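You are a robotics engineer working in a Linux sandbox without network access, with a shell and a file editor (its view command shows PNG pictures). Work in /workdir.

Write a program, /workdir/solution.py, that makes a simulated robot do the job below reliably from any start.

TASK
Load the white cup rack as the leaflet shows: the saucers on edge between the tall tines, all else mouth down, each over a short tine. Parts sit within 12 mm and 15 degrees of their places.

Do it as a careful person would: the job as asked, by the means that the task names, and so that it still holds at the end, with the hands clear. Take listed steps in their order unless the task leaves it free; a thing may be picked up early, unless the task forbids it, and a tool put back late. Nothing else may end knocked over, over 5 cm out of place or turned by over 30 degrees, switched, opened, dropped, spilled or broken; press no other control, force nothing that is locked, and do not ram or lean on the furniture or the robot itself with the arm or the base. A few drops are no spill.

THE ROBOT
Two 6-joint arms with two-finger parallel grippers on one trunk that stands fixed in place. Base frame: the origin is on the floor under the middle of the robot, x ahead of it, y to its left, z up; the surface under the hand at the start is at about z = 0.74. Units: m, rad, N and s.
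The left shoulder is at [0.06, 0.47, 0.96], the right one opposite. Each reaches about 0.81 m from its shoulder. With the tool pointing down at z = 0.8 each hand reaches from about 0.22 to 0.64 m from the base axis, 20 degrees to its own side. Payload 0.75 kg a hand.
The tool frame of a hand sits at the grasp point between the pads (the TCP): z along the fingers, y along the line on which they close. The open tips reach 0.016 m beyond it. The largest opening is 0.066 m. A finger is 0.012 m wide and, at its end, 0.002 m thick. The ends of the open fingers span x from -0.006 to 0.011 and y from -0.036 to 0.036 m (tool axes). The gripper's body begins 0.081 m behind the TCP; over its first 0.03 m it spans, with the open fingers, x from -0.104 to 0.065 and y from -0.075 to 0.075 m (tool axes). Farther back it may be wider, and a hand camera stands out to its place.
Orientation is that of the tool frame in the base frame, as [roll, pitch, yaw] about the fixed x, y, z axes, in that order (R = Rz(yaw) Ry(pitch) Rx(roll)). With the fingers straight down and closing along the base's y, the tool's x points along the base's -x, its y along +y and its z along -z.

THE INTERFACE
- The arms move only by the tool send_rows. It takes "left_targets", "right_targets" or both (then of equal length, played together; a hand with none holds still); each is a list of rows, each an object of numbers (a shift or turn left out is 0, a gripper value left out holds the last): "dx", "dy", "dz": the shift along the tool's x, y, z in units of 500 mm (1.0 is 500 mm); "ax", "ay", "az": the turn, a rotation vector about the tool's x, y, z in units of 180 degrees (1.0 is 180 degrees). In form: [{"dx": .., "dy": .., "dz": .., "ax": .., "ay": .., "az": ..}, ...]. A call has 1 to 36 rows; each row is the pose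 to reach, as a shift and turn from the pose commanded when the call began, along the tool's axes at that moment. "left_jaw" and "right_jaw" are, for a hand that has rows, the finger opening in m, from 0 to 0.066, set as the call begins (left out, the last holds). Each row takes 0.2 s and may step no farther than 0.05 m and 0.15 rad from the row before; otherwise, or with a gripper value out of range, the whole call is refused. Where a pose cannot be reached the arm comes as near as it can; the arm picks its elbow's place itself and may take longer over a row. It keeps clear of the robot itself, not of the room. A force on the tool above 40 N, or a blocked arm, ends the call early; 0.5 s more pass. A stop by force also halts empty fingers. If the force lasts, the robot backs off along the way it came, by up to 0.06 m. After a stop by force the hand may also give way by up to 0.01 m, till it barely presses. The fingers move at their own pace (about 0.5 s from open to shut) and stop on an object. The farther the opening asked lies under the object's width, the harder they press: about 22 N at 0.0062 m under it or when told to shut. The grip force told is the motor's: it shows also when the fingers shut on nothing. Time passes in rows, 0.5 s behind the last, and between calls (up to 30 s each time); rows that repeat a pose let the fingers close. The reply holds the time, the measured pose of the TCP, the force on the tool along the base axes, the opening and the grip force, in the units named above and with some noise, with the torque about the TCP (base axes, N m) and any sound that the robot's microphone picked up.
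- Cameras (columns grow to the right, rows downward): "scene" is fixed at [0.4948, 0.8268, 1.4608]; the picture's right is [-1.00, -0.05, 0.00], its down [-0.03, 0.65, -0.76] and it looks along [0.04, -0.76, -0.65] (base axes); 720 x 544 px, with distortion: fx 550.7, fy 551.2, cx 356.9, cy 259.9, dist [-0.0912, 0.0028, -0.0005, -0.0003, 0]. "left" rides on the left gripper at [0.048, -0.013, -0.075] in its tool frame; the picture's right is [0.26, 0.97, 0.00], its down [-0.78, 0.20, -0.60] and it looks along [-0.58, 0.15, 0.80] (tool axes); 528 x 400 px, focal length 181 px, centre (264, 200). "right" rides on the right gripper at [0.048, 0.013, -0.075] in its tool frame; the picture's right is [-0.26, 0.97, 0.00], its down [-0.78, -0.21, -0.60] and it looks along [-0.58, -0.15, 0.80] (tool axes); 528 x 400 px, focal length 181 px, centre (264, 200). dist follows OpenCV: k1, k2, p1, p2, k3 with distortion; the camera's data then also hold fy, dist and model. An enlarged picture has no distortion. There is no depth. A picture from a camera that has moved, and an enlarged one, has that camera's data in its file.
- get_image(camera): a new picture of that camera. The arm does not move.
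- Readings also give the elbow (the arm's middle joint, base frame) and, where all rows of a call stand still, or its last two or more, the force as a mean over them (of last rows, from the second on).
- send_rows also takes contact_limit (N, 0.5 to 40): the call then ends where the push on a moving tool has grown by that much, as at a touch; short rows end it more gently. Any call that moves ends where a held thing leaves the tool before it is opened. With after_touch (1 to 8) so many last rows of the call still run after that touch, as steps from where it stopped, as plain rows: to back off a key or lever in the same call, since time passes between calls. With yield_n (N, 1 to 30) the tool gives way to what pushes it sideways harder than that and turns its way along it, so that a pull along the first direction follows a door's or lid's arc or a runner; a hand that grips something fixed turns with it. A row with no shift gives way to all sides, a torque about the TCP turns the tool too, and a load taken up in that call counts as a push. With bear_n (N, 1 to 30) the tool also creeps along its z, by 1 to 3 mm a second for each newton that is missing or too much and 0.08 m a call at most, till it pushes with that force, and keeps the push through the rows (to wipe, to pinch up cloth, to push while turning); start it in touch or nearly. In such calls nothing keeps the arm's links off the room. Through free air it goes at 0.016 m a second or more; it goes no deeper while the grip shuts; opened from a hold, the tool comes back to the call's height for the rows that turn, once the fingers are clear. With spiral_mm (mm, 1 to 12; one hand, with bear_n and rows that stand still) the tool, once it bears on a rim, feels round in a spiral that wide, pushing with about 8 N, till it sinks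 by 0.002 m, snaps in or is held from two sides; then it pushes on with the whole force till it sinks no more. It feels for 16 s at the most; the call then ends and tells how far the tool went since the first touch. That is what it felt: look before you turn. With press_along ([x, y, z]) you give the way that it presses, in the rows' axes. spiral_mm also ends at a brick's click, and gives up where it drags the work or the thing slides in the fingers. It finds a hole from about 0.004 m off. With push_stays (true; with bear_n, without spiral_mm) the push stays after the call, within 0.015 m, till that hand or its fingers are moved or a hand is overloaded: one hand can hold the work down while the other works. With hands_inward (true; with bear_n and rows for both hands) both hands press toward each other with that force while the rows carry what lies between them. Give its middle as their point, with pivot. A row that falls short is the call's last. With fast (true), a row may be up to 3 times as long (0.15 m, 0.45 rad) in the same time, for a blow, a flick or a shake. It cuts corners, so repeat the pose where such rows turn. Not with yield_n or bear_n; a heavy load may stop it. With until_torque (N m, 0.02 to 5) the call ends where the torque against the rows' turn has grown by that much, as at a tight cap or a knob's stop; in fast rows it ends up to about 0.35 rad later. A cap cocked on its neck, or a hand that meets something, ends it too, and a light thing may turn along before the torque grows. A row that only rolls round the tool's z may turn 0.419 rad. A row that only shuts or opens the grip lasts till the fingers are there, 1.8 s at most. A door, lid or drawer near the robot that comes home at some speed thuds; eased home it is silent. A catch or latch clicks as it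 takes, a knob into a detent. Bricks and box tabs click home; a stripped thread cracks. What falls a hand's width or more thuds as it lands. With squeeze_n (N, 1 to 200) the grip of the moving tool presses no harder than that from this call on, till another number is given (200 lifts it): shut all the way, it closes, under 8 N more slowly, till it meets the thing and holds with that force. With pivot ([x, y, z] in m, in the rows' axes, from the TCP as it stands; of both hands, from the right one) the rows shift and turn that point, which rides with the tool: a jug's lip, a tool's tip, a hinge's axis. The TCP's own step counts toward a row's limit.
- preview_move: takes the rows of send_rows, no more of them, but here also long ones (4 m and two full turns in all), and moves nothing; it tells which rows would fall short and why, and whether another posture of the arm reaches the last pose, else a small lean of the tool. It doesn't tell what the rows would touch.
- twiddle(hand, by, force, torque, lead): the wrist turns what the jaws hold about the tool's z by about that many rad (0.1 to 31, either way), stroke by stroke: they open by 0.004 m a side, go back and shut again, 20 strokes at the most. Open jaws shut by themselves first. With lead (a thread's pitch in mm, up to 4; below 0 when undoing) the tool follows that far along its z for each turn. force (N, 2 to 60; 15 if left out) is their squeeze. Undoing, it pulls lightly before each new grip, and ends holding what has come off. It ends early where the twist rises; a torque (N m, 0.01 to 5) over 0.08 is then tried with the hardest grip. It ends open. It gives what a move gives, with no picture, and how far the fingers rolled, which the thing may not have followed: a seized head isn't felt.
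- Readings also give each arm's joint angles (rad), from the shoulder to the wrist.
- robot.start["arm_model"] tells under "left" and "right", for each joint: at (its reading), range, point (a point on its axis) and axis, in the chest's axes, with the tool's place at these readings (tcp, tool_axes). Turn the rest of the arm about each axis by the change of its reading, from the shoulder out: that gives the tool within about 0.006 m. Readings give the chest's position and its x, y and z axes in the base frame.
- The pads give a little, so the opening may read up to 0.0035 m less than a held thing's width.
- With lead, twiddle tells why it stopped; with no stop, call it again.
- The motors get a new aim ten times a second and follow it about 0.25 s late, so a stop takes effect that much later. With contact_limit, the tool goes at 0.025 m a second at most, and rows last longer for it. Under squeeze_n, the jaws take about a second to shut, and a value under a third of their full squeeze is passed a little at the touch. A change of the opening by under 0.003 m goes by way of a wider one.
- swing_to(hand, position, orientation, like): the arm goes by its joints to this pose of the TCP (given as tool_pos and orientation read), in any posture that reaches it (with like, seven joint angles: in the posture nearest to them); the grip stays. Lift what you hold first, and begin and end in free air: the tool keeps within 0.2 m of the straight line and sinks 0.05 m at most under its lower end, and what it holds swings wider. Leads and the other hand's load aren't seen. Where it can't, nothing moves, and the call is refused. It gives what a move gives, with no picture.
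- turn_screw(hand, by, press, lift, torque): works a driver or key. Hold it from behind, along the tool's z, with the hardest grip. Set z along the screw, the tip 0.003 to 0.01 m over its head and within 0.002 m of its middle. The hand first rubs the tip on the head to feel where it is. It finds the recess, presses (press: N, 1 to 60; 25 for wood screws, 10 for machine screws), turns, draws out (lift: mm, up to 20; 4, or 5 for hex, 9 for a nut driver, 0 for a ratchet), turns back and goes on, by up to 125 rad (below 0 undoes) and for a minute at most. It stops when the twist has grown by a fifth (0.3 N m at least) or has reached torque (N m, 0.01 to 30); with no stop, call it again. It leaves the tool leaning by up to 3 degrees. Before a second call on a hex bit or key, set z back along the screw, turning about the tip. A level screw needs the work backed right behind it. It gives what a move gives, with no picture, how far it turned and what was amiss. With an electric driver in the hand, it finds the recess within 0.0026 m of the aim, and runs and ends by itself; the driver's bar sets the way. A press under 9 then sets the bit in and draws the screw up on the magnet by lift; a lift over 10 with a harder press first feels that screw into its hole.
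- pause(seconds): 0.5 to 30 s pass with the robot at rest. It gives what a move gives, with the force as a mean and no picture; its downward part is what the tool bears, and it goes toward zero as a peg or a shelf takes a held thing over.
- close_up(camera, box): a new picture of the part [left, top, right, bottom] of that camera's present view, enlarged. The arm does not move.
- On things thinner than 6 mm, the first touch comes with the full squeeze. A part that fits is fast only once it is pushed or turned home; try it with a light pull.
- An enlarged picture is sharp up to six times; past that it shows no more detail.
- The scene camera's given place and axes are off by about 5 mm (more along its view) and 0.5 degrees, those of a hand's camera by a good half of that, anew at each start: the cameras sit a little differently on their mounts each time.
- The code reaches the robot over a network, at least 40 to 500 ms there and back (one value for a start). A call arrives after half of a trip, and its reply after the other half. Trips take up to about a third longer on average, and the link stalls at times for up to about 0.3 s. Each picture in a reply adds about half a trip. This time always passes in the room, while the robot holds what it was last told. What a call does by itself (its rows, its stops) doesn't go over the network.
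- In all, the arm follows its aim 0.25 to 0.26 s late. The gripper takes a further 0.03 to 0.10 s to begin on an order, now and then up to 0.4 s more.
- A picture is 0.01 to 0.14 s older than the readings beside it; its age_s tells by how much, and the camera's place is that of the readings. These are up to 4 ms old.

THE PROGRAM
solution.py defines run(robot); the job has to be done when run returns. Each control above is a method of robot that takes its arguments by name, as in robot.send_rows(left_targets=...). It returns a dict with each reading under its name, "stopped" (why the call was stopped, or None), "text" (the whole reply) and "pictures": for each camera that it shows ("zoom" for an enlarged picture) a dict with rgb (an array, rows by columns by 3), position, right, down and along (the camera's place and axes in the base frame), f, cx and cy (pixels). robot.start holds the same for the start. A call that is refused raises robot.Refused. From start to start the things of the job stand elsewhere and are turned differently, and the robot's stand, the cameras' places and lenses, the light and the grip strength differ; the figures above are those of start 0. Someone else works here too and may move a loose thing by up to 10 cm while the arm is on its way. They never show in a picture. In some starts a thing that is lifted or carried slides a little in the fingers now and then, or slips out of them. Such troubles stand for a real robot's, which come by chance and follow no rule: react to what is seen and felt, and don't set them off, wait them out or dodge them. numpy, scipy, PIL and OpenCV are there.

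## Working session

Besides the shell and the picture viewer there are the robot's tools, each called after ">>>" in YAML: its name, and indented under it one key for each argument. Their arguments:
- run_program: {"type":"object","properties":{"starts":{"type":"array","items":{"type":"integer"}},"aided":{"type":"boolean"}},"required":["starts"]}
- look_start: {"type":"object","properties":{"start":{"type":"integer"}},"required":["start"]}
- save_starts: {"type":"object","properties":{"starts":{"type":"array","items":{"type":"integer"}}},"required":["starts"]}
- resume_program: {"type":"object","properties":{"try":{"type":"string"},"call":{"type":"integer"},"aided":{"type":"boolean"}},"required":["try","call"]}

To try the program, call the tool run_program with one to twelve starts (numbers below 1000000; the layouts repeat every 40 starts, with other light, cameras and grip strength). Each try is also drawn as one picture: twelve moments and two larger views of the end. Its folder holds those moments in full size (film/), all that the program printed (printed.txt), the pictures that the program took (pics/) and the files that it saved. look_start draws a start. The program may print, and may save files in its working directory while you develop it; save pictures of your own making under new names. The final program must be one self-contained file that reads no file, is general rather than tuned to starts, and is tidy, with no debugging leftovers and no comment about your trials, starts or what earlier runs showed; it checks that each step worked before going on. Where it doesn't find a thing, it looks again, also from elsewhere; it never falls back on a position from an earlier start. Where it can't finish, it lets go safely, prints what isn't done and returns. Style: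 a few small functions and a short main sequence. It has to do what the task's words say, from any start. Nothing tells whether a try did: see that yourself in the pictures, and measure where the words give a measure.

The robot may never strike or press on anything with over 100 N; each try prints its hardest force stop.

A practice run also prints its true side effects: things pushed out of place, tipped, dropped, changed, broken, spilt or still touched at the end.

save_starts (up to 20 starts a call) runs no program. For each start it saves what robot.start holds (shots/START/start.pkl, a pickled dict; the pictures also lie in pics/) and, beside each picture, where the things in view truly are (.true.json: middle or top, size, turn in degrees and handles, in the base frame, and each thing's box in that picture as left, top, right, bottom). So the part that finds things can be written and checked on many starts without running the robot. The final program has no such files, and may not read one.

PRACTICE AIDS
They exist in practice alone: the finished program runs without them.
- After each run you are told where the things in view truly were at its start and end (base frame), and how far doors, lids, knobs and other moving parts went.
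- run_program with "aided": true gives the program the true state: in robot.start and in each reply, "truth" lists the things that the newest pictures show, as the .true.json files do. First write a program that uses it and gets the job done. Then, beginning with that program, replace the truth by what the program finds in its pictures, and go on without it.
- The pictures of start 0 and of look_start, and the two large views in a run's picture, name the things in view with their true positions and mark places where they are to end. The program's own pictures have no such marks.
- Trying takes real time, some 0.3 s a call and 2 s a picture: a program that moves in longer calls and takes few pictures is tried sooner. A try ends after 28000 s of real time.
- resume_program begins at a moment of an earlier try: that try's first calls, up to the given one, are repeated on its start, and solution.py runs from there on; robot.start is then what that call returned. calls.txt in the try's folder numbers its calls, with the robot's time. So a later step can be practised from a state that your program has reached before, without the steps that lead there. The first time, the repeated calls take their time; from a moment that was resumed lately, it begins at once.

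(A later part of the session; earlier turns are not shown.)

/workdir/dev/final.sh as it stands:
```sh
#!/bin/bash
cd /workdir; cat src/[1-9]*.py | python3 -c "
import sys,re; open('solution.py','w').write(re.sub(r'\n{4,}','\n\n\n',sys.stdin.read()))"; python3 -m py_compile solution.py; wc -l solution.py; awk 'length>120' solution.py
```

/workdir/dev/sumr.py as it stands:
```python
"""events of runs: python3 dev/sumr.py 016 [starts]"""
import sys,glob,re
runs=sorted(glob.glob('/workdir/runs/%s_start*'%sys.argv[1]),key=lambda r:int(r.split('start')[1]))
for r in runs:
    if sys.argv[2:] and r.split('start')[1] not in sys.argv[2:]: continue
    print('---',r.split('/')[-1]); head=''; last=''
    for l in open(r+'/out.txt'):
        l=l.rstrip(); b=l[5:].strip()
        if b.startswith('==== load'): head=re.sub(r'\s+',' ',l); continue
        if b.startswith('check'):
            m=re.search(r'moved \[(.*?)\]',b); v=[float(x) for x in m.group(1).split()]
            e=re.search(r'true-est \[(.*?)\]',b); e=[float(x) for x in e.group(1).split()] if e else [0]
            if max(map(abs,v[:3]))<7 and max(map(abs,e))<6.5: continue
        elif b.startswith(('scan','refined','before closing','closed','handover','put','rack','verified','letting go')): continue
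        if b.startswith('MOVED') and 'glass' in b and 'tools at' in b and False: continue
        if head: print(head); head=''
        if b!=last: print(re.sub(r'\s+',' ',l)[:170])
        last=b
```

>>> run_program:
  starts: [410,170,177,180,182,184,188,194]
  aided: true

```text
start 410: the program ran to its end; ended at 2503 s after 1028 calls; force stops 2, the hardest at 40 N; side effects: none; picture: runs/031_start410/film.png
truly, at the start (base frame, m): espresso saucer middle [0.62, 0.399, 0.808], turned -90.0 degrees; espresso saucer middle [0.62, 0.353, 0.808], turned -90.0 degrees; espresso saucer middle [0.62, 0.307, 0.808], turned -90.0 degrees; espresso saucer middle [0.62, 0.261, 0.808], turned -90.0 degrees; espresso cup middle [0.505, 0.38, 0.775], turned -90.0 degrees; espresso cup middle [0.505, 0.285, 0.775], turned -90.0 degrees; espresso cup middle [0.419, 0.397, 0.775], turned 5.0 degrees; espresso cup middle [0.413, 0.285, 0.775], turned -90.0 degrees; shot glass middle [0.694, -0.34, 0.778], turned 37.0 degrees; shot glass middle [0.663, -0.476, 0.77], turned -34.0 degrees; shot glass middle [0.777, -0.292, 0.77], turned 177.0 degrees; shot glass middle [0.628, -0.246, 0.778], turned -33.0 degrees; egg cup middle [0.505, -0.261, 0.77], turned 134.0 degrees; egg cup middle [0.488, -0.372, 0.77], turned -90.0 degrees; egg cup middle [0.422, -0.26, 0.77], turned 83.0 degrees; egg cup middle [0.406, -0.372, 0.77], turned -90.0 degrees
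truly, at the end (base frame, m): espresso saucer middle [0.604, 0.058, 0.817], turned -2.0 degrees; espresso saucer middle [0.604, 0.014, 0.817], turned 179.0 degrees; espresso saucer middle [0.604, 0.149, 0.817], turned -3.0 degrees; espresso saucer middle [0.604, 0.104, 0.817], turned -5.0 degrees; espresso cup middle [0.432, 0.142, 0.783], turned 10.0 degrees; espresso cup middle [0.497, 0.053, 0.783], turned -167.0 degrees; espresso cup middle [0.432, 0.052, 0.783], turned 85.0 degrees; espresso cup middle [0.496, 0.14, 0.783], turned 25.0 degrees; shot glass middle [0.565, -0.065, 0.786], turned 73.0 degrees; shot glass middle [0.564, -0.143, 0.786], turned 72.0 degrees; shot glass middle [0.629, -0.064, 0.786], turned -93.0 degrees; shot glass middle [0.629, -0.141, 0.786], turned -154.0 degrees; egg cup middle [0.431, -0.068, 0.778], turned -92.0 degrees; egg cup middle [0.497, -0.142, 0.778], turned 178.0 degrees; egg cup middle [0.431, -0.143, 0.778], turned -78.0 degrees; egg cup middle [0.497, -0.064, 0.778], turned -46.0 degrees

start 170: the program ran to its end; ended at 2995 s after 1258 calls; force stops 0; side effects: none; picture: runs/031_start170/film.png
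truly, at the start (base frame, m): espresso saucer middle [0.62, 0.399, 0.808], turned -90.0 degrees; espresso saucer middle [0.62, 0.353, 0.808], turned -90.0 degrees; espresso saucer middle [0.62, 0.307, 0.808], turned -90.0 degrees; espresso saucer middle [0.62, 0.261, 0.808], turned -90.0 degrees; espresso cup middle [0.505, 0.38, 0.775], turned -90.0 degrees; espresso cup middle [0.505, 0.285, 0.775], turned -90.0 degrees; espresso cup middle [0.419, 0.397, 0.775], turned 5.0 degrees; espresso cup middle [0.413, 0.285, 0.775], turned -90.0 degrees; shot glass middle [0.694, -0.34, 0.778], turned 37.0 degrees; shot glass middle [0.663, -0.476, 0.77], turned -34.0 degrees; shot glass middle [0.777, -0.292, 0.77], turned 177.0 degrees; shot glass middle [0.628, -0.246, 0.778], turned -33.0 degrees; egg cup middle [0.505, -0.261, 0.77], turned 134.0 degrees; egg cup middle [0.488, -0.372, 0.77], turned -90.0 degrees; egg cup middle [0.422, -0.26, 0.77], turned 83.0 degrees; egg cup middle [0.406, -0.372, 0.77], turned -90.0 degrees
truly, at the end (base frame, m): espresso saucer middle [0.604, 0.014, 0.817], turned 1.0 degrees; espresso saucer middle [0.604, 0.149, 0.817], turned -10.0 degrees; espresso saucer middle [0.604, 0.059, 0.817], turned -4.0 degrees; espresso saucer middle [0.604, 0.104, 0.817], turned -5.0 degrees; espresso cup middle [0.43, 0.142, 0.783], turned -159.0 degrees; espresso cup middle [0.498, 0.053, 0.783], turned -160.0 degrees; espresso cup middle [0.432, 0.049, 0.783], turned 86.0 degrees; espresso cup middle [0.495, 0.141, 0.783], turned 97.0 degrees; shot glass middle [0.564, -0.064, 0.786], turned -57.0 degrees; shot glass middle [0.564, -0.142, 0.786], turned 88.0 degrees; shot glass middle [0.629, -0.065, 0.786], turned 112.0 degrees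; shot glass middle [0.628, -0.14, 0.786], turned -145.0 degrees; egg cup middle [0.431, -0.066, 0.778], turned -89.0 degrees; egg cup middle [0.497, -0.143, 0.778], turned -45.0 degrees; egg cup middle [0.431, -0.142, 0.778], turned 6.0 degrees; egg cup middle [0.498, -0.066, 0.778], turned -23.0 degrees

start 177: the program ran to its end; ended at 2509 s after 1038 calls; force stops 0; side effects: none; picture: runs/031_start177/film.png
truly, at the start (base frame, m): espresso saucer middle [0.62, 0.349, 0.808], turned -90.0 degrees; espresso saucer middle [0.62, 0.303, 0.808], turned -90.0 degrees; espresso saucer middle [0.62, 0.257, 0.808], turned -90.0 degrees; espresso saucer middle [0.62, 0.211, 0.808], turned -90.0 degrees; espresso cup middle [0.505, 0.33, 0.775], turned -90.0 degrees; espresso cup middle [0.495, 0.243, 0.775], turned 138.0 degrees; espresso cup middle [0.413, 0.33, 0.775], turned -90.0 degrees; espresso cup middle [0.397, 0.221, 0.775], turned 119.0 degrees; shot glass middle [0.783, -0.362, 0.77], turned -74.0 degrees; shot glass middle [0.565, -0.37, 0.778], turned 11.0 degrees; shot glass middle [0.616, -0.551, 0.76], turned 7.0 degrees; shot glass middle [0.377, -0.517, 0.77], turned -105.0 degrees; egg cup middle [0.488, -0.33, 0.77], turned -90.0 degrees; egg cup middle [0.488, -0.422, 0.77], turned -90.0 degrees; egg cup middle [0.406, -0.33, 0.77], turned -90.0 degrees; egg cup middle [0.39, -0.412, 0.77], turned 145.0 degrees
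truly, at the end (base frame, m): espresso saucer middle [0.604, 0.009, 0.817], turned 1.0 degrees; espresso saucer middle [0.604, -0.036, 0.817], turned 0.0 degrees; espresso saucer middle [0.604, 0.054, 0.817], turned -1.0 degrees; espresso saucer middle [0.604, 0.099, 0.817], turned -8.0 degrees; espresso cup middle [0.433, 0.091, 0.783], turned 103.0 degrees; espresso cup middle [0.495, 0.092, 0.783], turned 105.0 degrees; espresso cup middle [0.431, 0.002, 0.783], turned 145.0 degrees; espresso cup middle [0.497, 0.004, 0.783], turned 168.0 degrees; shot glass middle [0.565, -0.193, 0.786], turned -19.0 degrees; shot glass middle [0.627, -0.19, 0.786], turned -130.0 degrees; shot glass middle [0.629, -0.115, 0.786], turned -120.0 degrees; shot glass middle [0.565, -0.117, 0.786], turned 145.0 degrees; egg cup middle [0.496, -0.115, 0.778], turned -15.0 degrees; egg cup middle [0.502, -0.193, 0.778], turned -152.0 degrees; egg cup middle [0.431, -0.116, 0.778], turned 98.0 degrees; egg cup middle [0.43, -0.191, 0.778], turned -45.0 degrees

start 180: the program ran to its end; ended at 2038 s after 882 calls; force stops 0; side effects: none; picture: runs/031_start180/film.png
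truly, at the start (base frame, m): espresso saucer middle [0.57, 0.449, 0.808], turned -90.0 degrees; espresso saucer middle [0.57, 0.403, 0.808], turned -90.0 degrees; espresso saucer middle [0.57, 0.357, 0.808], turned -90.0 degrees; espresso saucer middle [0.57, 0.311, 0.808], turned -90.0 degrees; espresso cup middle [0.445, 0.415, 0.775], turned 51.0 degrees; espresso cup middle [0.455, 0.335, 0.775], turned -90.0 degrees; espresso cup middle [0.363, 0.43, 0.775], turned -90.0 degrees; espresso cup middle [0.363, 0.335, 0.775], turned -90.0 degrees; shot glass middle [0.495, -0.444, 0.77], turned 96.0 degrees; shot glass middle [0.72, -0.323, 0.76], turned -85.0 degrees; shot glass middle [0.586, -0.299, 0.778], turned -79.0 degrees; shot glass middle [0.737, -0.198, 0.77], turned 152.0 degrees; egg cup middle [0.45, -0.196, 0.77], turned -64.0 degrees; egg cup middle [0.438, -0.322, 0.77], turned -90.0 degrees; egg cup middle [0.355, -0.207, 0.77], turned 171.0 degrees; egg cup middle [0.356, -0.322, 0.77], turned -90.0 degrees
truly, at the end (base frame, m): espresso saucer middle [0.554, 0.109, 0.817], turned -1.0 degrees; espresso saucer middle [0.554, 0.064, 0.817], turned -3.0 degrees; espresso saucer middle [0.554, 0.154, 0.818], turned -5.0 degrees; espresso saucer middle [0.554, 0.199, 0.817], turned -10.0 degrees; espresso cup middle [0.381, 0.105, 0.783], turned 34.0 degrees; espresso cup middle [0.446, 0.191, 0.783], turned 97.0 degrees; espresso cup middle [0.38, 0.192, 0.783], turned 61.0 degrees; espresso cup middle [0.447, 0.104, 0.783], turned 168.0 degrees; shot glass middle [0.579, -0.016, 0.786], turned 13.0 degrees; shot glass middle [0.515, -0.013, 0.786], turned 63.0 degrees; shot glass middle [0.58, -0.092, 0.786], turned 95.0 degrees; shot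 glass middle [0.513, -0.092, 0.786], turned 61.0 degrees; egg cup middle [0.381, -0.091, 0.778], turned -76.0 degrees; egg cup middle [0.445, -0.013, 0.778], turned 122.0 degrees; egg cup middle [0.38, -0.014, 0.778], turned 138.0 degrees; egg cup middle [0.446, -0.094, 0.778], turned 16.0 degrees

start 182: the program ran to its end; ended at 2023 s after 932 calls; force stops 0; side effects: none; picture: runs/031_start182/film.png
truly, at the start (base frame, m): espresso saucer middle [0.62, 0.349, 0.808], turned -90.0 degrees; espresso saucer middle [0.62, 0.303, 0.808], turned -90.0 degrees; espresso saucer middle [0.62, 0.257, 0.808], turned -90.0 degrees; espresso saucer middle [0.62, 0.211, 0.808], turned -90.0 degrees; espresso cup middle [0.505, 0.33, 0.775], turned -90.0 degrees; espresso cup middle [0.505, 0.235, 0.775], turned -90.0 degrees; espresso cup middle [0.413, 0.33, 0.775], turned -90.0 degrees; espresso cup middle [0.395, 0.233, 0.775], turned -164.0 degrees; shot glass middle [0.692, -0.321, 0.778], turned -131.0 degrees; shot glass middle [0.684, -0.407, 0.778], turned -117.0 degrees; shot glass middle [0.573, -0.381, 0.778], turned 34.0 degrees; shot glass middle [0.573, -0.462, 0.778], turned 123.0 degrees; egg cup middle [0.488, -0.33, 0.77], turned -90.0 degrees; egg cup middle [0.484, -0.438, 0.77], turned -171.0 degrees; egg cup middle [0.406, -0.33, 0.77], turned -90.0 degrees; egg cup middle [0.406, -0.422, 0.77], turned -90.0 degrees
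truly, at the end (base frame, m): espresso saucer middle [0.604, 0.009, 0.817], turned 0.0 degrees; espresso saucer middle [0.604, -0.036, 0.817], turned 0.0 degrees; espresso saucer middle [0.604, 0.054, 0.817], turned -3.0 degrees; espresso saucer middle [0.604, 0.099, 0.817], turned -9.0 degrees; espresso cup middle [0.43, 0.091, 0.783], turned 96.0 degrees; espresso cup middle [0.496, 0.004, 0.783], turned -179.0 degrees; espresso cup middle [0.43, 0.004, 0.783], turned 138.0 degrees; espresso cup middle [0.496, 0.095, 0.783], turned 166.0 degrees; shot glass middle [0.563, -0.192, 0.786], turned 120.0 degrees; shot glass middle [0.563, -0.114, 0.786], turned 158.0 degrees; shot glass middle [0.629, -0.116, 0.786], turned 120.0 degrees; shot glass middle [0.629, -0.192, 0.786], turned -136.0 degrees; egg cup middle [0.43, -0.192, 0.778], turned 172.0 degrees; egg cup middle [0.496, -0.192, 0.778], turned -55.0 degrees; egg cup middle [0.431, -0.114, 0.778], turned 105.0 degrees; egg cup middle [0.496, -0.114, 0.778], turned -23.0 degrees

start 184: the program ran to its end; ended at 2481 s after 987 calls; force stops 0; side effects: none; picture: runs/031_start184/film.png
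truly, at the start (base frame, m): espresso saucer middle [0.67, 0.399, 0.808], turned -90.0 degrees; espresso saucer middle [0.67, 0.353, 0.808], turned -90.0 degrees; espresso saucer middle [0.67, 0.307, 0.808], turned -90.0 degrees; espresso saucer middle [0.67, 0.261, 0.808], turned -90.0 degrees; espresso cup middle [0.555, 0.38, 0.775], turned -90.0 degrees; espresso cup middle [0.555, 0.285, 0.775], turned -90.0 degrees; espresso cup middle [0.486, 0.377, 0.775], turned -92.0 degrees; espresso cup middle [0.463, 0.285, 0.775], turned -90.0 degrees; shot glass middle [0.699, -0.322, 0.778], turned -165.0 degrees; shot glass middle [0.623, -0.275, 0.778], turned -90.0 degrees; shot glass middle [0.529, -0.468, 0.77], turned -93.0 degrees; egg cup middle [0.535, -0.264, 0.77], turned 156.0 degrees; egg cup middle [0.533, -0.389, 0.77], turned 14.0 degrees; egg cup middle [0.439, -0.258, 0.77], turned 149.0 degrees; egg cup middle [0.45, -0.386, 0.77], turned -121.0 degrees; cup rack middle [0.578, 0.0, 0.793], turned -90.0 degrees
truly, at the end (base frame, m): espresso saucer middle [0.654, 0.149, 0.818], turned 0.0 degrees; espresso saucer middle [0.654, 0.104, 0.817], turned -2.0 degrees; espresso saucer middle [0.654, 0.014, 0.818], turned -179.0 degrees; espresso saucer middle [0.654, 0.058, 0.817], turned -3.0 degrees; espresso cup middle [0.546, 0.141, 0.783], turned 12.0 degrees; espresso cup middle [0.48, 0.055, 0.783], turned 94.0 degrees; espresso cup middle [0.479, 0.142, 0.783], turned -173.0 degrees; shot glass middle [0.616, -0.142, 0.786], turned -172.0 degrees; shot glass middle [0.681, -0.141, 0.786], turned 32.0 degrees; shot glass middle [0.615, -0.066, 0.786], turned -154.0 degrees; shot glass middle [0.681, -0.065, 0.786], turned -150.0 degrees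; egg cup middle [0.547, -0.144, 0.778], turned 164.0 degrees; egg cup middle [0.546, -0.063, 0.778], turned -137.0 degrees; egg cup middle [0.481, -0.141, 0.778], turned -87.0 degrees; egg cup middle [0.481, -0.064, 0.778], turned -49.0 degrees

start 188: the program ran to its end; ended at 2011 s after 909 calls; force stops 0; side effects: none; picture: runs/031_start188/film.png
truly, at the start (base frame, m): espresso saucer middle [0.62, 0.349, 0.808], turned -90.0 degrees; espresso saucer middle [0.62, 0.303, 0.808], turned -90.0 degrees; espresso saucer middle [0.62, 0.257, 0.808], turned -90.0 degrees; espresso saucer middle [0.62, 0.211, 0.808], turned -90.0 degrees; espresso cup middle [0.511, 0.335, 0.775], turned 178.0 degrees; espresso cup middle [0.505, 0.235, 0.775], turned -90.0 degrees; espresso cup middle [0.411, 0.318, 0.775], turned -177.0 degrees; espresso cup middle [0.429, 0.217, 0.775], turned 78.0 degrees; shot glass middle [0.687, -0.474, 0.778], turned -117.0 degrees; shot glass middle [0.53, -0.555, 0.77], turned 122.0 degrees; shot glass middle [0.75, -0.354, 0.77], turned 131.0 degrees; shot glass middle [0.398, -0.555, 0.76], turned -173.0 degrees; egg cup middle [0.488, -0.33, 0.77], turned -90.0 degrees; egg cup middle [0.476, -0.409, 0.77], turned -104.0 degrees; egg cup middle [0.406, -0.33, 0.77], turned -90.0 degrees; egg cup middle [0.406, -0.422, 0.77], turned -90.0 degrees
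truly, at the end (base frame, m): espresso saucer middle [0.604, 0.009, 0.817], turned 1.0 degrees; espresso saucer middle [0.604, -0.036, 0.817], turned 1.0 degrees; espresso saucer middle [0.604, 0.054, 0.818], turned 1.0 degrees; espresso saucer middle [0.604, 0.099, 0.817], turned -4.0 degrees; espresso cup middle [0.43, 0.002, 0.783], turned -93.0 degrees; espresso cup middle [0.496, 0.091, 0.783], turned 0.0 degrees; espresso cup middle [0.429, 0.093, 0.783], turned -106.0 degrees; espresso cup middle [0.498, 0.003, 0.783], turned 37.0 degrees; shot glass middle [0.563, -0.115, 0.786], turned 145.0 degrees; shot glass middle [0.629, -0.19, 0.786], turned -92.0 degrees; shot glass middle [0.563, -0.19, 0.786], turned -70.0 degrees; shot glass middle [0.631, -0.116, 0.786], turned 78.0 degrees; egg cup middle [0.43, -0.116, 0.778], turned 138.0 degrees; egg cup middle [0.432, -0.19, 0.778], turned -30.0 degrees; egg cup middle [0.497, -0.191, 0.778], turned -32.0 degrees; egg cup middle [0.5, -0.114, 0.778], turned 102.0 degrees

start 194: the program ran to its end; ended at 2604 s after 1089 calls; force stops 0; side effects: none; picture: runs/031_start194/film.png
truly, at the start (base frame, m): espresso saucer middle [0.57, 0.299, 0.808], turned -90.0 degrees; espresso saucer middle [0.57, 0.253, 0.808], turned -90.0 degrees; espresso saucer middle [0.57, 0.207, 0.808], turned -90.0 degrees; espresso saucer middle [0.57, 0.161, 0.808], turned -90.0 degrees; espresso cup middle [0.455, 0.28, 0.775], turned -90.0 degrees; espresso cup middle [0.455, 0.185, 0.775], turned -90.0 degrees; espresso cup middle [0.381, 0.277, 0.775], turned 179.0 degrees; espresso cup middle [0.363, 0.185, 0.775], turned -90.0 degrees; shot glass middle [0.507, -0.464, 0.778],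 turned 66.0 degrees; shot glass middle [0.405, -0.572, 0.77], turned -100.0 degrees; shot glass middle [0.603, -0.509, 0.778], turned 152.0 degrees; shot glass middle [0.741, -0.457, 0.77], turned 2.0 degrees; egg cup middle [0.438, -0.38, 0.77], turned -90.0 degrees; egg cup middle [0.423, -0.454, 0.77], turned -104.0 degrees; egg cup middle [0.356, -0.38, 0.77], turned -90.0 degrees; egg cup middle [0.337, -0.475, 0.77], turned -13.0 degrees
truly, at the end (base frame, m): espresso saucer middle [0.554, -0.041, 0.817], turned 0.0 degrees; espresso saucer middle [0.554, -0.086, 0.817], turned -1.0 degrees; espresso saucer middle [0.554, 0.004, 0.817], turned 0.0 degrees; espresso saucer middle [0.554, 0.047, 0.817], turned 0.0 degrees; espresso cup middle [0.447, 0.041, 0.783], turned -152.0 degrees; espresso cup middle [0.448, -0.046, 0.783], turned 130.0 degrees; espresso cup middle [0.38, 0.042, 0.783], turned -95.0 degrees; espresso cup middle [0.38, -0.048, 0.783], turned -12.0 degrees; shot glass middle [0.579, -0.24, 0.786], turned -12.0 degrees; shot glass middle [0.405, -0.572, 0.77], turned -100.0 degrees; shot glass middle [0.58, -0.165, 0.786], turned 76.0 degrees; shot glass middle [0.512, -0.164, 0.786], turned -97.0 degrees; egg cup middle [0.382, -0.165, 0.778], turned -72.0 degrees; egg cup middle [0.446, -0.164, 0.778], turned 136.0 degrees; egg cup middle [0.447, -0.242, 0.778], turned 151.0 degrees; egg cup middle [0.381, -0.244, 0.778], turned 26.0 degrees
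```

```bash
cd /workdir; export OMP_NUM_THREADS=1 OPENBLAS_NUM_THREADS=1; dev/final.sh; cmp solution.py bak/solution_030.py && echo same; python3 dev/sumr.py 031 194 | grep -v "approach missed\|made way\|==== \|rack view . True\|rack view 2 False\| end t" | tail -60; ls runs/031_start194 | head
```

```text
1637 solution.py
same
--- 031_start194
 170 explored [4, 4, 3, 4] t 442
 186 check left w 3.0 moved [10.1 -7. 16.2 7.6 0.1 -3.9] r57 z6.8 slant 10 lean -20 fit 0.64 true-est [-0.1 0. -1.6](tool) tilt true 93 est 93 yaw -48
 748 no shot glass is to be seen
1058 no shot glass is to be seen
1089 not done: a place for one shot glass is not filled
calls.txt
film
film.png
log.pkl
out.txt
pics
printed.txt
solution.py
```

```bash
cd /workdir; cat src/90_main.py
```

```text
# ---------------------------------------------------------------- the job

USUAL = {SAUCER: [(0.09, 0.33)], CUP: [(-0.07, 0.33)],  # where to look first, in the mat's frame
         GLASS: [(-0.06, -0.4), (0.18, -0.42), (0.2, -0.24), (0.2, -0.04)], EGG_CUP: [(-0.08, -0.33)]}
EVERYWHERE = grid((-0.06, 0.18), (0.45, 0.22, 0, -0.22, -0.45))


def look_for(cell, kind, spots):
    cell.scan(apply(cell.mat, np.c_[spots, [0.03] * len(spots)]), 0.18, [kind, *NEIGHBOURS.get(kind, [])])


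def explore(cell):
    """Find all things at the outset, so that the hands keep clear of them: from several sides, then all over."""
    for attempt, kind in product(range(3 + len(EVERYWHERE)), KINDS):
        cell.unrest = attempt % 3
        if len(cell.loose(kind)) < len(kind.places):
            with suppress(Trouble):
                look_for(cell, kind, USUAL[kind] if attempt < 3 else [EVERYWHERE[attempt - 3]])


def survey(cell, kind):
    """Look for loose things of a kind: where they usually are and where one fell, else all over the table."""
    look_for(cell, kind, USUAL[kind])
    if cell.fallen:
        look_for(cell, kind, cell.fallen)
    for spot in EVERYWHERE:
        if cell.lacks(kind):
            look_for(cell, kind, [spot])
    if cell.lacks(kind):
        raise Hopeless(f"no {kind.name} is to be seen")


def back_off(cell, arm):
    """Take a hand that is close to something up or back, whichever gives it more room."""
    room = cell.room(arm)
    ways = [between(arm.pose, out, 0.02, 1) for out in (shifted(arm.pose, 0.07 * Z), backed(arm.pose, 0.07))]
    ways = [way for way in ways if arm.ease(*way) > -0.1]
    if ways and room(arm.points(arm.joints, arm.width, arm.load)) < 0.025:
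        arm.line(max(ways, key=lambda way: room(arm.points(arm.solve(way), arm.width, arm.load)).sum())[-1])


def recover(cell):
    """After a trouble: forget loads that are gone, and bring the hands back into free air."""
    for arm in cell.arms:
        if arm.load or arm.squeezes:
            arm.jaw(0 if arm.load else min(arm.width + 0.012, OPEN))
        if arm.load and not holds(arm, arm.load.kind):
            arm.load, cell.fallen = None, [apply(inverse(cell.mat), arm.pose[:3, 3])[:2]]
    for arm in sorted(cell.arms, key=lambda arm: arm.load is not None):
        with suppress(Trouble):
            back_off(cell, arm)
    for arm in cell.arms:
        if not arm.load:
            cell.rest(arm)
        arm.confirm_aim()


def next_thing(cell, kind, onward):
    """The loose thing that is seen best and costs least; one behind the rack goes while a hand still gets across."""
    def cost(thing):
        way, (ahead, aside, _) = pick_stance(cell, thing, onward), apply(inverse(cell.rack), thing.middle)
        if not way:
            return 99 + cell.tries(thing)
        return ((0 if ahead > 0.14 and abs(aside) < 0.2 else way[0] + 5) + 2 * cell.tries(thing)
                + 30 * shortfall(thing.seen, kind.seen + 0.2))
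    return min(cell.loose(kind), key=cost)


def advance(cell, kind, place):
    """Take the next step toward having a thing of a kind at a place."""
    holder, onward = next((arm for arm in cell.arms if arm.load), None), route(cell, kind, place)
    stray = cell.in_the_way(kind, place)
    if not holder and stray:
        pick(cell, stray, onward if stray.kind is kind else dict.fromkeys(cell.arms, stray.kind.grip_costs))
    elif not holder and not cell.loose(kind):
        survey(cell, kind)
    elif not holder:
        pick(cell, next_thing(cell, kind, onward), onward)
    elif stray or holder.load.kind is not kind:
        set_aside(cell, holder)
    elif next_grips(cell, holder, place, onward):
        hand_over(cell, holder, place, onward)
    else:
        put(cell, holder, place)


def load(cell, kind, place):
    """Bring a thing of a kind to a place in the rack, in several attempts if need be."""
    for attempt in range(10):
        cell.unrest = 0.3 * attempt
        try:
            if attempt:
                recover(cell)
            if attempt and not cell.filled(place) and not any(arm.load for arm in cell.arms):
                cell.watch_rack(cell.nearer(cell.rack[:3, 3]))
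                survey(cell, kind)
            for _ in range(9):
                if cell.filled(place):
                    return
                advance(cell, kind, cell.rack @ place)
        except Hopeless as trouble:
            return print(trouble)
        except Trouble as trouble:
            print(trouble)


def inspect(cell):
    """Look whether all that was put into the rack is still at its place."""
    with suppress(Trouble):
        cell.watch_rack(cell.nearer(cell.rack[:3, 3]))
    for kind in KINDS:
        places = cell.rack @ kind.places
        views = cell.look_twice(places[:, :3, 3].mean(0), 0.12)
        for thing, place in product(cell.things, places):
            if thing.loaded and sits_at(thing, place):
                confirm(cell, views, thing, place)


def missing(cell):
    return [(kind, place) for kind in KINDS for place in kind.places if not cell.filled(place)]


def clear_hands(cell):
    recover(cell)
    for arm in cell.arms:
        if arm.load:
            set_aside(cell, arm)
        cell.rest(arm)


def run(robot):
    try:
        cell = Cell(both_arms(robot))
    except Trouble as trouble:
        return print(f"not done: the rack is not loaded, as {trouble}")
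    explore(cell)
    for _ in range(2):
        for kind, place in missing(cell):
            load(cell, kind, place)
        try:
            clear_hands(cell)
            inspect(cell)
            clear_hands(cell)
        except Trouble as trouble:
            print(trouble)
        if not missing(cell):
            break
    for kind, _ in missing(cell):
        print(f"not done: a place for one {kind.name} is not filled")
```

```bash
cd /workdir; cat src/60_cell.py; cat src/58_fit.py
```

```text
# ---------------------------------------------------------------- the room, and moving and looking in it

ROOMY = 0.035  # more room than this is of no use
WALL = -0.63  # the wall on the right, in the mat's frame
BENCH = np.array([0.185, 0.835])  # the front and the top of the robot's own stand
RAISE = np.array([0, -0.14, 0, 0, 0, 0])  # lifts the hand at the shoulder
PEGS = np.vstack([segment([x, y, -0.06], [x, y, 0.021], 0.004) for x in (-0.0235, 0.0235) for y in (-0.012, 0.012)]
                 + [box([x - 0.007, -0.035, -0.06], [x + 0.007, 0.035, -0.047], 0.006) for x in (-0.042, 0.042)])


class Cell:
    """What is known about the arms, the rack and the things. The mat's frame lies where the rack stood at first."""

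    def __init__(self, arms):
        self.arms, self.things, self.fallen, self.tried = arms, [], [], np.zeros((0, 3))
        self.random, self.unrest = np.random.default_rng(0), 0
        self.rack, views = calibrate(arms)
        self.mat, self.level = self.rack, self.rack[2, 3] - 0.003  # between the mat and the bare table
        self.leaflet = find_leaflet(views, self.mat)
        self.fixed = apply(self.leaflet, Leaflet.surface)

    def other(self, arm):
        return self.arms[arm is self.arms[0]]

    def nearer(self, point):
        return min(self.arms, key=lambda arm: length(point - arm.shoulder))

    def loose(self, kind):
        return [thing for thing in self.things if thing.kind is kind and not thing.loaded]

    def tries(self, thing):
        """How often a hand has set out for a thing at that spot."""
        return (length(self.tried - thing.middle) < 0.03).sum()

    def whim(self, count=None):
        """Random costs that grow from attempt to attempt, so that what has failed is not just done again."""
        return self.unrest * self.random.random(count)

    def room(self, *without):
        """A function that tells how far sets of points keep from everything but these arms and things."""
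        things = [apply(thing.pose, thing.kind.surface) for thing in self.things if thing not in without]
        things += [thing.middle + PEGS for thing in self.loose(SAUCER)]
        arms = [arm.points(arm.joints, arm.width, arm.load) for arm in self.arms if arm not in without]
        tree = cKDTree(np.vstack([self.fixed, apply(self.rack, RACK)] + things + arms), balanced_tree=False)
        level = min([self.level] + [thing.underside - 0.003 for thing in self.things if thing in without])
        return lambda points: np.min([tree.query(points, distance_upper_bound=ROOMY)[0].clip(0, ROOMY),
                                      points[..., 2] - level, points[..., 1] - self.mat[1, 3] - WALL,
                                      (points[..., ::2] - BENCH).max(-1)], (0, -1))

    def detours(self, arm, start, goal):
        """Postures that a move may pass through: first ever higher ones, then any."""
        for a, b in sorted(product(range(3), range(3)), key=sum):
            yield start + a * RAISE, goal + b * RAISE
        yield start + RAISE, *(np.r_[q[0], -0.1, 1.3, q[3:]] for q in (start, goal)), goal + RAISE
        yield start + RAISE, arm.solve(resting(arm)), goal + RAISE
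        for spread in np.linspace(0.1, 0.5, 300):
            yield self.random.normal([start + RAISE, goal + RAISE], spread).clip(*arm.limits.T)

    def travel(self, arm, tool, jaw=None):
        """Move to a pose by the joints, on the way that keeps clearest of everything."""
        room, start, goal, ways = self.room(arm), arm.joints, arm.solve(tool), []
        for count, via in enumerate(self.detours(arm, start, goal)):
            path = joint_path(start, *via, goal)
            free = room(arm.points(np.vstack([start, path]), max(arm.width, jaw or 0), arm.load)[:, ::3])
            if free.min() > min(free[0], free[-1], 0.015) - 0.003:
                ways.append((shortfall(free[1:-1], ROOMY).sum() + 0.01 * len(path), path))
            if ways and (count > 30 or free[2:-2].min(initial=1) > ROOMY - 0.005):
                return arm.swing(*min(ways, key=lambda way: way[0])[1], jaw=jaw)
        raise Trouble(f"the {arm.side} arm has no free way")

    def rest(self, arm):
        if length(arm.miss(resting(arm))) > 0.02:
            self.travel(arm, resting(arm), None if arm.load else OPEN)
            arm.confirm_aim()

    def make_way(self, arm, tools):
        """Send the other arm to rest if this one would come near it at one of these poses."""
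        other = self.other(arm)
        if cKDTree(other.points(other.joints, OPEN)).query(arm.points(arm.solve(tools), arm.width))[0].min() < 0.03:
            self.rest(other)

    def look(self, arm, point, radius):
        """An enlarged picture of what lies round a point; what the other hand may cover is marked."""
        view, other = arm.look(point + radius * np.vstack([np.eye(3), -np.eye(3)])), self.other(arm)
        return view.without([apply(other.pose, part) for part in gripper(other.width)])

    def gaze(self, arm, point, distance, cost):
        """Bring a camera to where it sees a point; `cost` judges the directions from the point to the camera."""
        tools = gazes(arm, point, distance * np.array([1, 1.2, 1.5]), (3, 15, 30, 45, 60, 75, 88))
        postures, eyes = arm.solve(tools), apply(tools, arm.mount[:3, 3]) - point
        costs = cost(unit(eyes)) + 2 * length(eyes) / distance + 0.2 * np.abs(postures - arm.joints).sum(1)
        room = self.room(arm)
        for best in np.argsort(costs + self.whim(len(costs)))[:600]:
            if room(arm.points(postures[best], OPEN)[::3]) > 0.03:
                return self.travel(arm, tools[best], OPEN)
        raise Trouble(f"the {arm.side} camera finds no place to look from")

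    def look_twice(self, spot, radius, edge_on=0):
        """Two pictures of a spot, one from above and one from a little aside; `edge_on` favours a look along x."""
        arm = self.nearer(spot)
        self.rest(self.other(arm))
        self.gaze(arm, spot, 0.15 + radius, lambda way: 3 * np.abs(angle(way, Z) - 0.35))
        first = self.look(arm, spot, radius)
        before = first.eye - spot
        self.gaze(arm, spot, 0.15 + radius,
                  lambda way: 4 * np.abs(angle(way, before) - 0.6) + 2 * angle(way, Z) + edge_on * np.abs(way[:, 1]))
        return [first, self.look(arm, spot, radius)]

    def watch_rack(self, free):
        """Make sure that the rack has stayed; in doubt, a free hand looks at it from one place after another."""
        views = [arm.look() for arm in self.arms]
        for toward in self.random.normal([-0.4, 0.4 * free.sign, 1], 0.3, (6, 3)):
            if stands_at(views, self.rack):
                return
            camera, agreed = lock_rack(views[-1]) if len(views) > 3 else (None, 0)
            rack = rack_in(views[-1], camera, self.rack[2, 3]) if agreed > 350 else self.rack
            if not alike(rack, self.rack) and stands_at(views, rack):
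                self.move_rack(rack)
                raise Trouble("the rack has been moved")
            self.gaze(free, self.rack[:3, 3], 0.33, lambda way: 5 * angle(way, toward))
            views.append(free.look())

    def move_rack(self, rack):
        """Take note of the rack's new pose. What it held has gone with it; other things may prove to be in it."""
        change, self.rack = rack @ inverse(self.rack), rack
        for thing in self.things:
            thing.pose = change @ thing.pose if thing.loaded else thing.pose
            thing.loaded = self.in_place(thing)

    def ground(self, spots, radius, step):
        """Points round some spots, on the table or on the rack's floor."""
        area = grid(*(np.arange(each.min() - radius, each.max() + radius, step) for each in spots.T[:2]), [self.level])
        area = area[(length(area[:, None, :2] - spots[:, :2]).min(1) < radius) & (area[:, 1] > self.mat[1, 3] + WALL)]
        return area + np.outer((np.abs(apply(inverse(self.rack), area)) < RACK.max(0)).all(1), 0.011 * Z)

    def scan(self, spots, radius, kinds):
        """Look at spots and bring the list of loose things round them up to date; gives the pictures."""
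        views = [view for spot in spots for view in self.look_twice(spot, radius, edge_on=3 * (SAUCER in kinds))]
        for kind in kinds:
            for thing in self.loose(kind):
                showing = [view for view in views if view.shows(thing.middle[None])]
                if showing and fitness(showing, kind, thing.pose, 0.006, unseen=1) < 0.3:
                    self.things.remove(thing)
            for thing in detect(views, kind, self.ground(spots, radius, kind.step)):
                self.note(thing, views)
            extra = sum(thing.kind is kind for thing in self.things) - len(kind.places)
            for thing in sorted(self.loose(kind), key=lambda each: each.seen - 0.05 * self.tries(each))[:max(extra, 0)]:
                self.things.remove(thing)
        return views

    def note(self, thing, views):
        """Add a thing that was seen, unless it is a picture on the leaflet or a worse sight of a known one."""
        ahead, aside, _ = apply(inverse(self.leaflet), thing.middle)
        same = [other for other in self.things if length(other.middle - thing.middle) < 0.032]
        if (ahead < 0 or abs(aside) > 0.21) and all(thing.seen > fitness(views, other.kind, other.pose)
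                                                    and not other.loaded for other in same):
            self.things = [other for other in self.things if other not in same] + [thing]
        for each in same + [thing]:
            each.loaded = self.in_place(each)

    def take_away(self, thing):
        """A thing has been lifted; the stand's pegs stay where a saucer was."""
        self.things.remove(thing)
        if thing.kind is SAUCER and apply(inverse(self.rack), thing.middle)[1] > RACK[:, 1].max():
            self.fixed = np.vstack([self.fixed, thing.middle + PEGS])

    def in_place(self, thing):
        return any(sits_at(thing, place) for place in self.rack @ thing.kind.places)

    def in_the_way(self, kind, place):
        """A loose thing that leaves no room for one of a kind at a place, or None."""
        tree = cKDTree(apply(place, kind.surface))
        return next((thing for thing in self.things
                     if not thing.loaded and tree.query(apply(thing.pose, thing.kind.surface))[0].min() < 0.004), None)

    def lacks(self, kind):
        """Whether a thing of a kind is still wanted and none is known to be at hand."""
        return not self.loose(kind) and not all(self.filled(place) for place in kind.places)

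    def filled(self, place):
        """Whether a thing has been seen at a place, given in the rack's frame."""
        return any(thing.loaded and sits_at(thing, self.rack @ place) for thing in self.things)


def sits_at(thing, place):
    return length(thing.middle - place[:3, 3]) < 0.01 and angle(thing.pose[:3, 2], place[:3, 2]) < 0.22


# ---------------------------------------------------------------- finding things by their outlines

def fitness(views, kind, poses, reach=0.003, unseen=0):
    """How well the pictures show a thing at each of these poses, from -1 to 1: the contrast across its outlines.

    The more of them is hidden, the nearer this comes to `unseen`."""
    votes = np.tanh(np.hstack([kind.votes(view, np.reshape(poses, (-1, 4, 4)), reach) for view in views]))
    doubt = 0.2 * len(views) * samples(reach)
    return (np.nansum(votes, 1) + doubt * unseen) / (np.isfinite(votes).sum(1) + doubt)


def apart(poses, other):
    """How far poses of a round thing are from another one; a centimetre or 15 degrees count as 1."""
    return length(poses[..., :3, 3] - other[:3, 3]) / 0.01 + angle(poses[..., :3, 2], other[:3, 2]) / 0.26


def refine(views, kind, guess, shift, spin, axes=np.eye(3), stay=0):
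    """The pose near a guess that suits the pictures best, sought so far along and about the given axes.

    Each step `apart` from the guess has to gain `stay`."""
    def poses(steps):
        return pose(turn(steps[:, 3:] * spin @ axes.T) @ guess[:3, :3], guess[:3, 3] + steps[:, :3] * shift @ axes.T)

    def cost(steps, reach):
        return stay * apart(poses(steps), guess) - fitness(views, kind, poses(steps), reach)

    return poses(descend(cost, np.geomspace(np.clip(0.6 * np.max(shift), 0.003, 0.012), 0.0007, 10).clip(0.0015)))[0]


def peaks(poses, scores, count, gap):
    """The best of some poses, no two of them nearer to each other than a gap."""
    for _ in range(count):
        best = poses[scores.argmax()]
        scores = np.where(apart(poses, best) < gap, -9, scores)
        yield best


def in_hand(views, kind, tool, grip):
    """The pose of a thing in a tool's fingers; it may have slid and swung since it sat as `grip` tells."""
    slides, swings = grid(*[np.linspace(-0.028, 0.028, 15)] * 2) @ [X, Z], spun(Y, np.linspace(-0.6, 0.6, 11))
    guess, rough = tool @ kind.seated(grip), tool @ kind.seated(pairs(moved(PAD + slides), swings @ moved(-PAD) @ grip))
    starts = [guess, *peaks(rough, fitness(views, kind, rough, FINE) - 0.02 * apart(rough, guess), 3, 1)]
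    ends = np.array([refine(views, kind, start, [0.004, 0.002, 0.004], [0.03, 0.08, 0.03], tool[:3, :3], 0.02)
                     for start in starts] + [refine(views, kind, guess, 0.008, 0.12)])
    return ends[np.argmax(fitness(views, kind, ends, 0.002) - 0.02 * apart(ends, guess))]


def either_way(views, kind, tool, grip):
    """As `in_hand`, but allowing that a glass was taken the other way round than it seemed to lie."""
    grips = [grip] + [pose(turn(np.pi * Y) @ grip[:3, :3], grip[:3, 3])] * (kind is GLASS)
    ends = np.array([in_hand(views, kind, tool, each) for each in grips])
    return ends[np.argmax(fitness(views, kind, ends) - 0.08 * np.arange(len(ends)))]


def at_rest(views, kind, spot):
    """The thing that stands or lies at a spot, in the way that suits the pictures best."""
    near, found = moved(spot + grid(*[np.linspace(-1, 1, 5) * kind.step] * 2, [0])), []
    for guesses, spin, likely in kind.rests:
        rough = pairs(near, kind.set_down(guesses))
        scores = fitness(views, kind, rough, 0.006)
        if scores.max() > 0.25 or not found:
            where = refine(views, kind, rough[scores.argmax()], [0.007, 0.007, 0.004], spin)
            found.append((fitness(views, kind, where)[0] + likely, where))
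    where = refine(views, kind, max(found, key=lambda each: each[0])[1], 0.004, 0.15, stay=0.05)
    return Thing(kind, where, fitness(views, kind, where)[0])


def detect(views, kind, spots):
    """Things of a kind that rest at or between these spots of a surface."""
    rough = pairs(moved(spots), kind.set_down(np.array([each[0] for each, _, _ in kind.rests[:4]])))
    scores = np.hstack([fitness(views, kind, part, 0.009) for part in np.array_split(rough, len(rough) // 3000 + 1)])
    things = []
    while scores.max() > 0.3 and len(things) < 9:
        spot = spots[scores.argmax() * len(spots) // len(rough)]
        things.append(at_rest(views, kind, spot))
        for middle in (spot, things[-1].middle):
            scores[length(rough[:, :2, 3] - middle[:2]) < 0.033] = -1
    return [thing for thing in things if thing.seen > kind.seen
            and max(view.shows(apply(thing.pose, kind.hull)).mean() for view in views) > 0.6]


def find_leaflet(views, rack):
    spots = grid(np.arange(0.18, 0.45, 0.02), np.arange(-0.3, 0.3, 0.02), [-0.008])
    rough = rack @ pairs(moved(spots), spun(Z, np.linspace(-0.6, 0.6, 9)))
    views = [view for view in views if view.holds(view.project(apply(rack, [0.33, 0, 0.1])))]
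    return refine(views, Leaflet, rough[fitness(views, Leaflet, rough, 0.02).argmax()], [0.02, 0.02, 0], 0.1 * Z)
```

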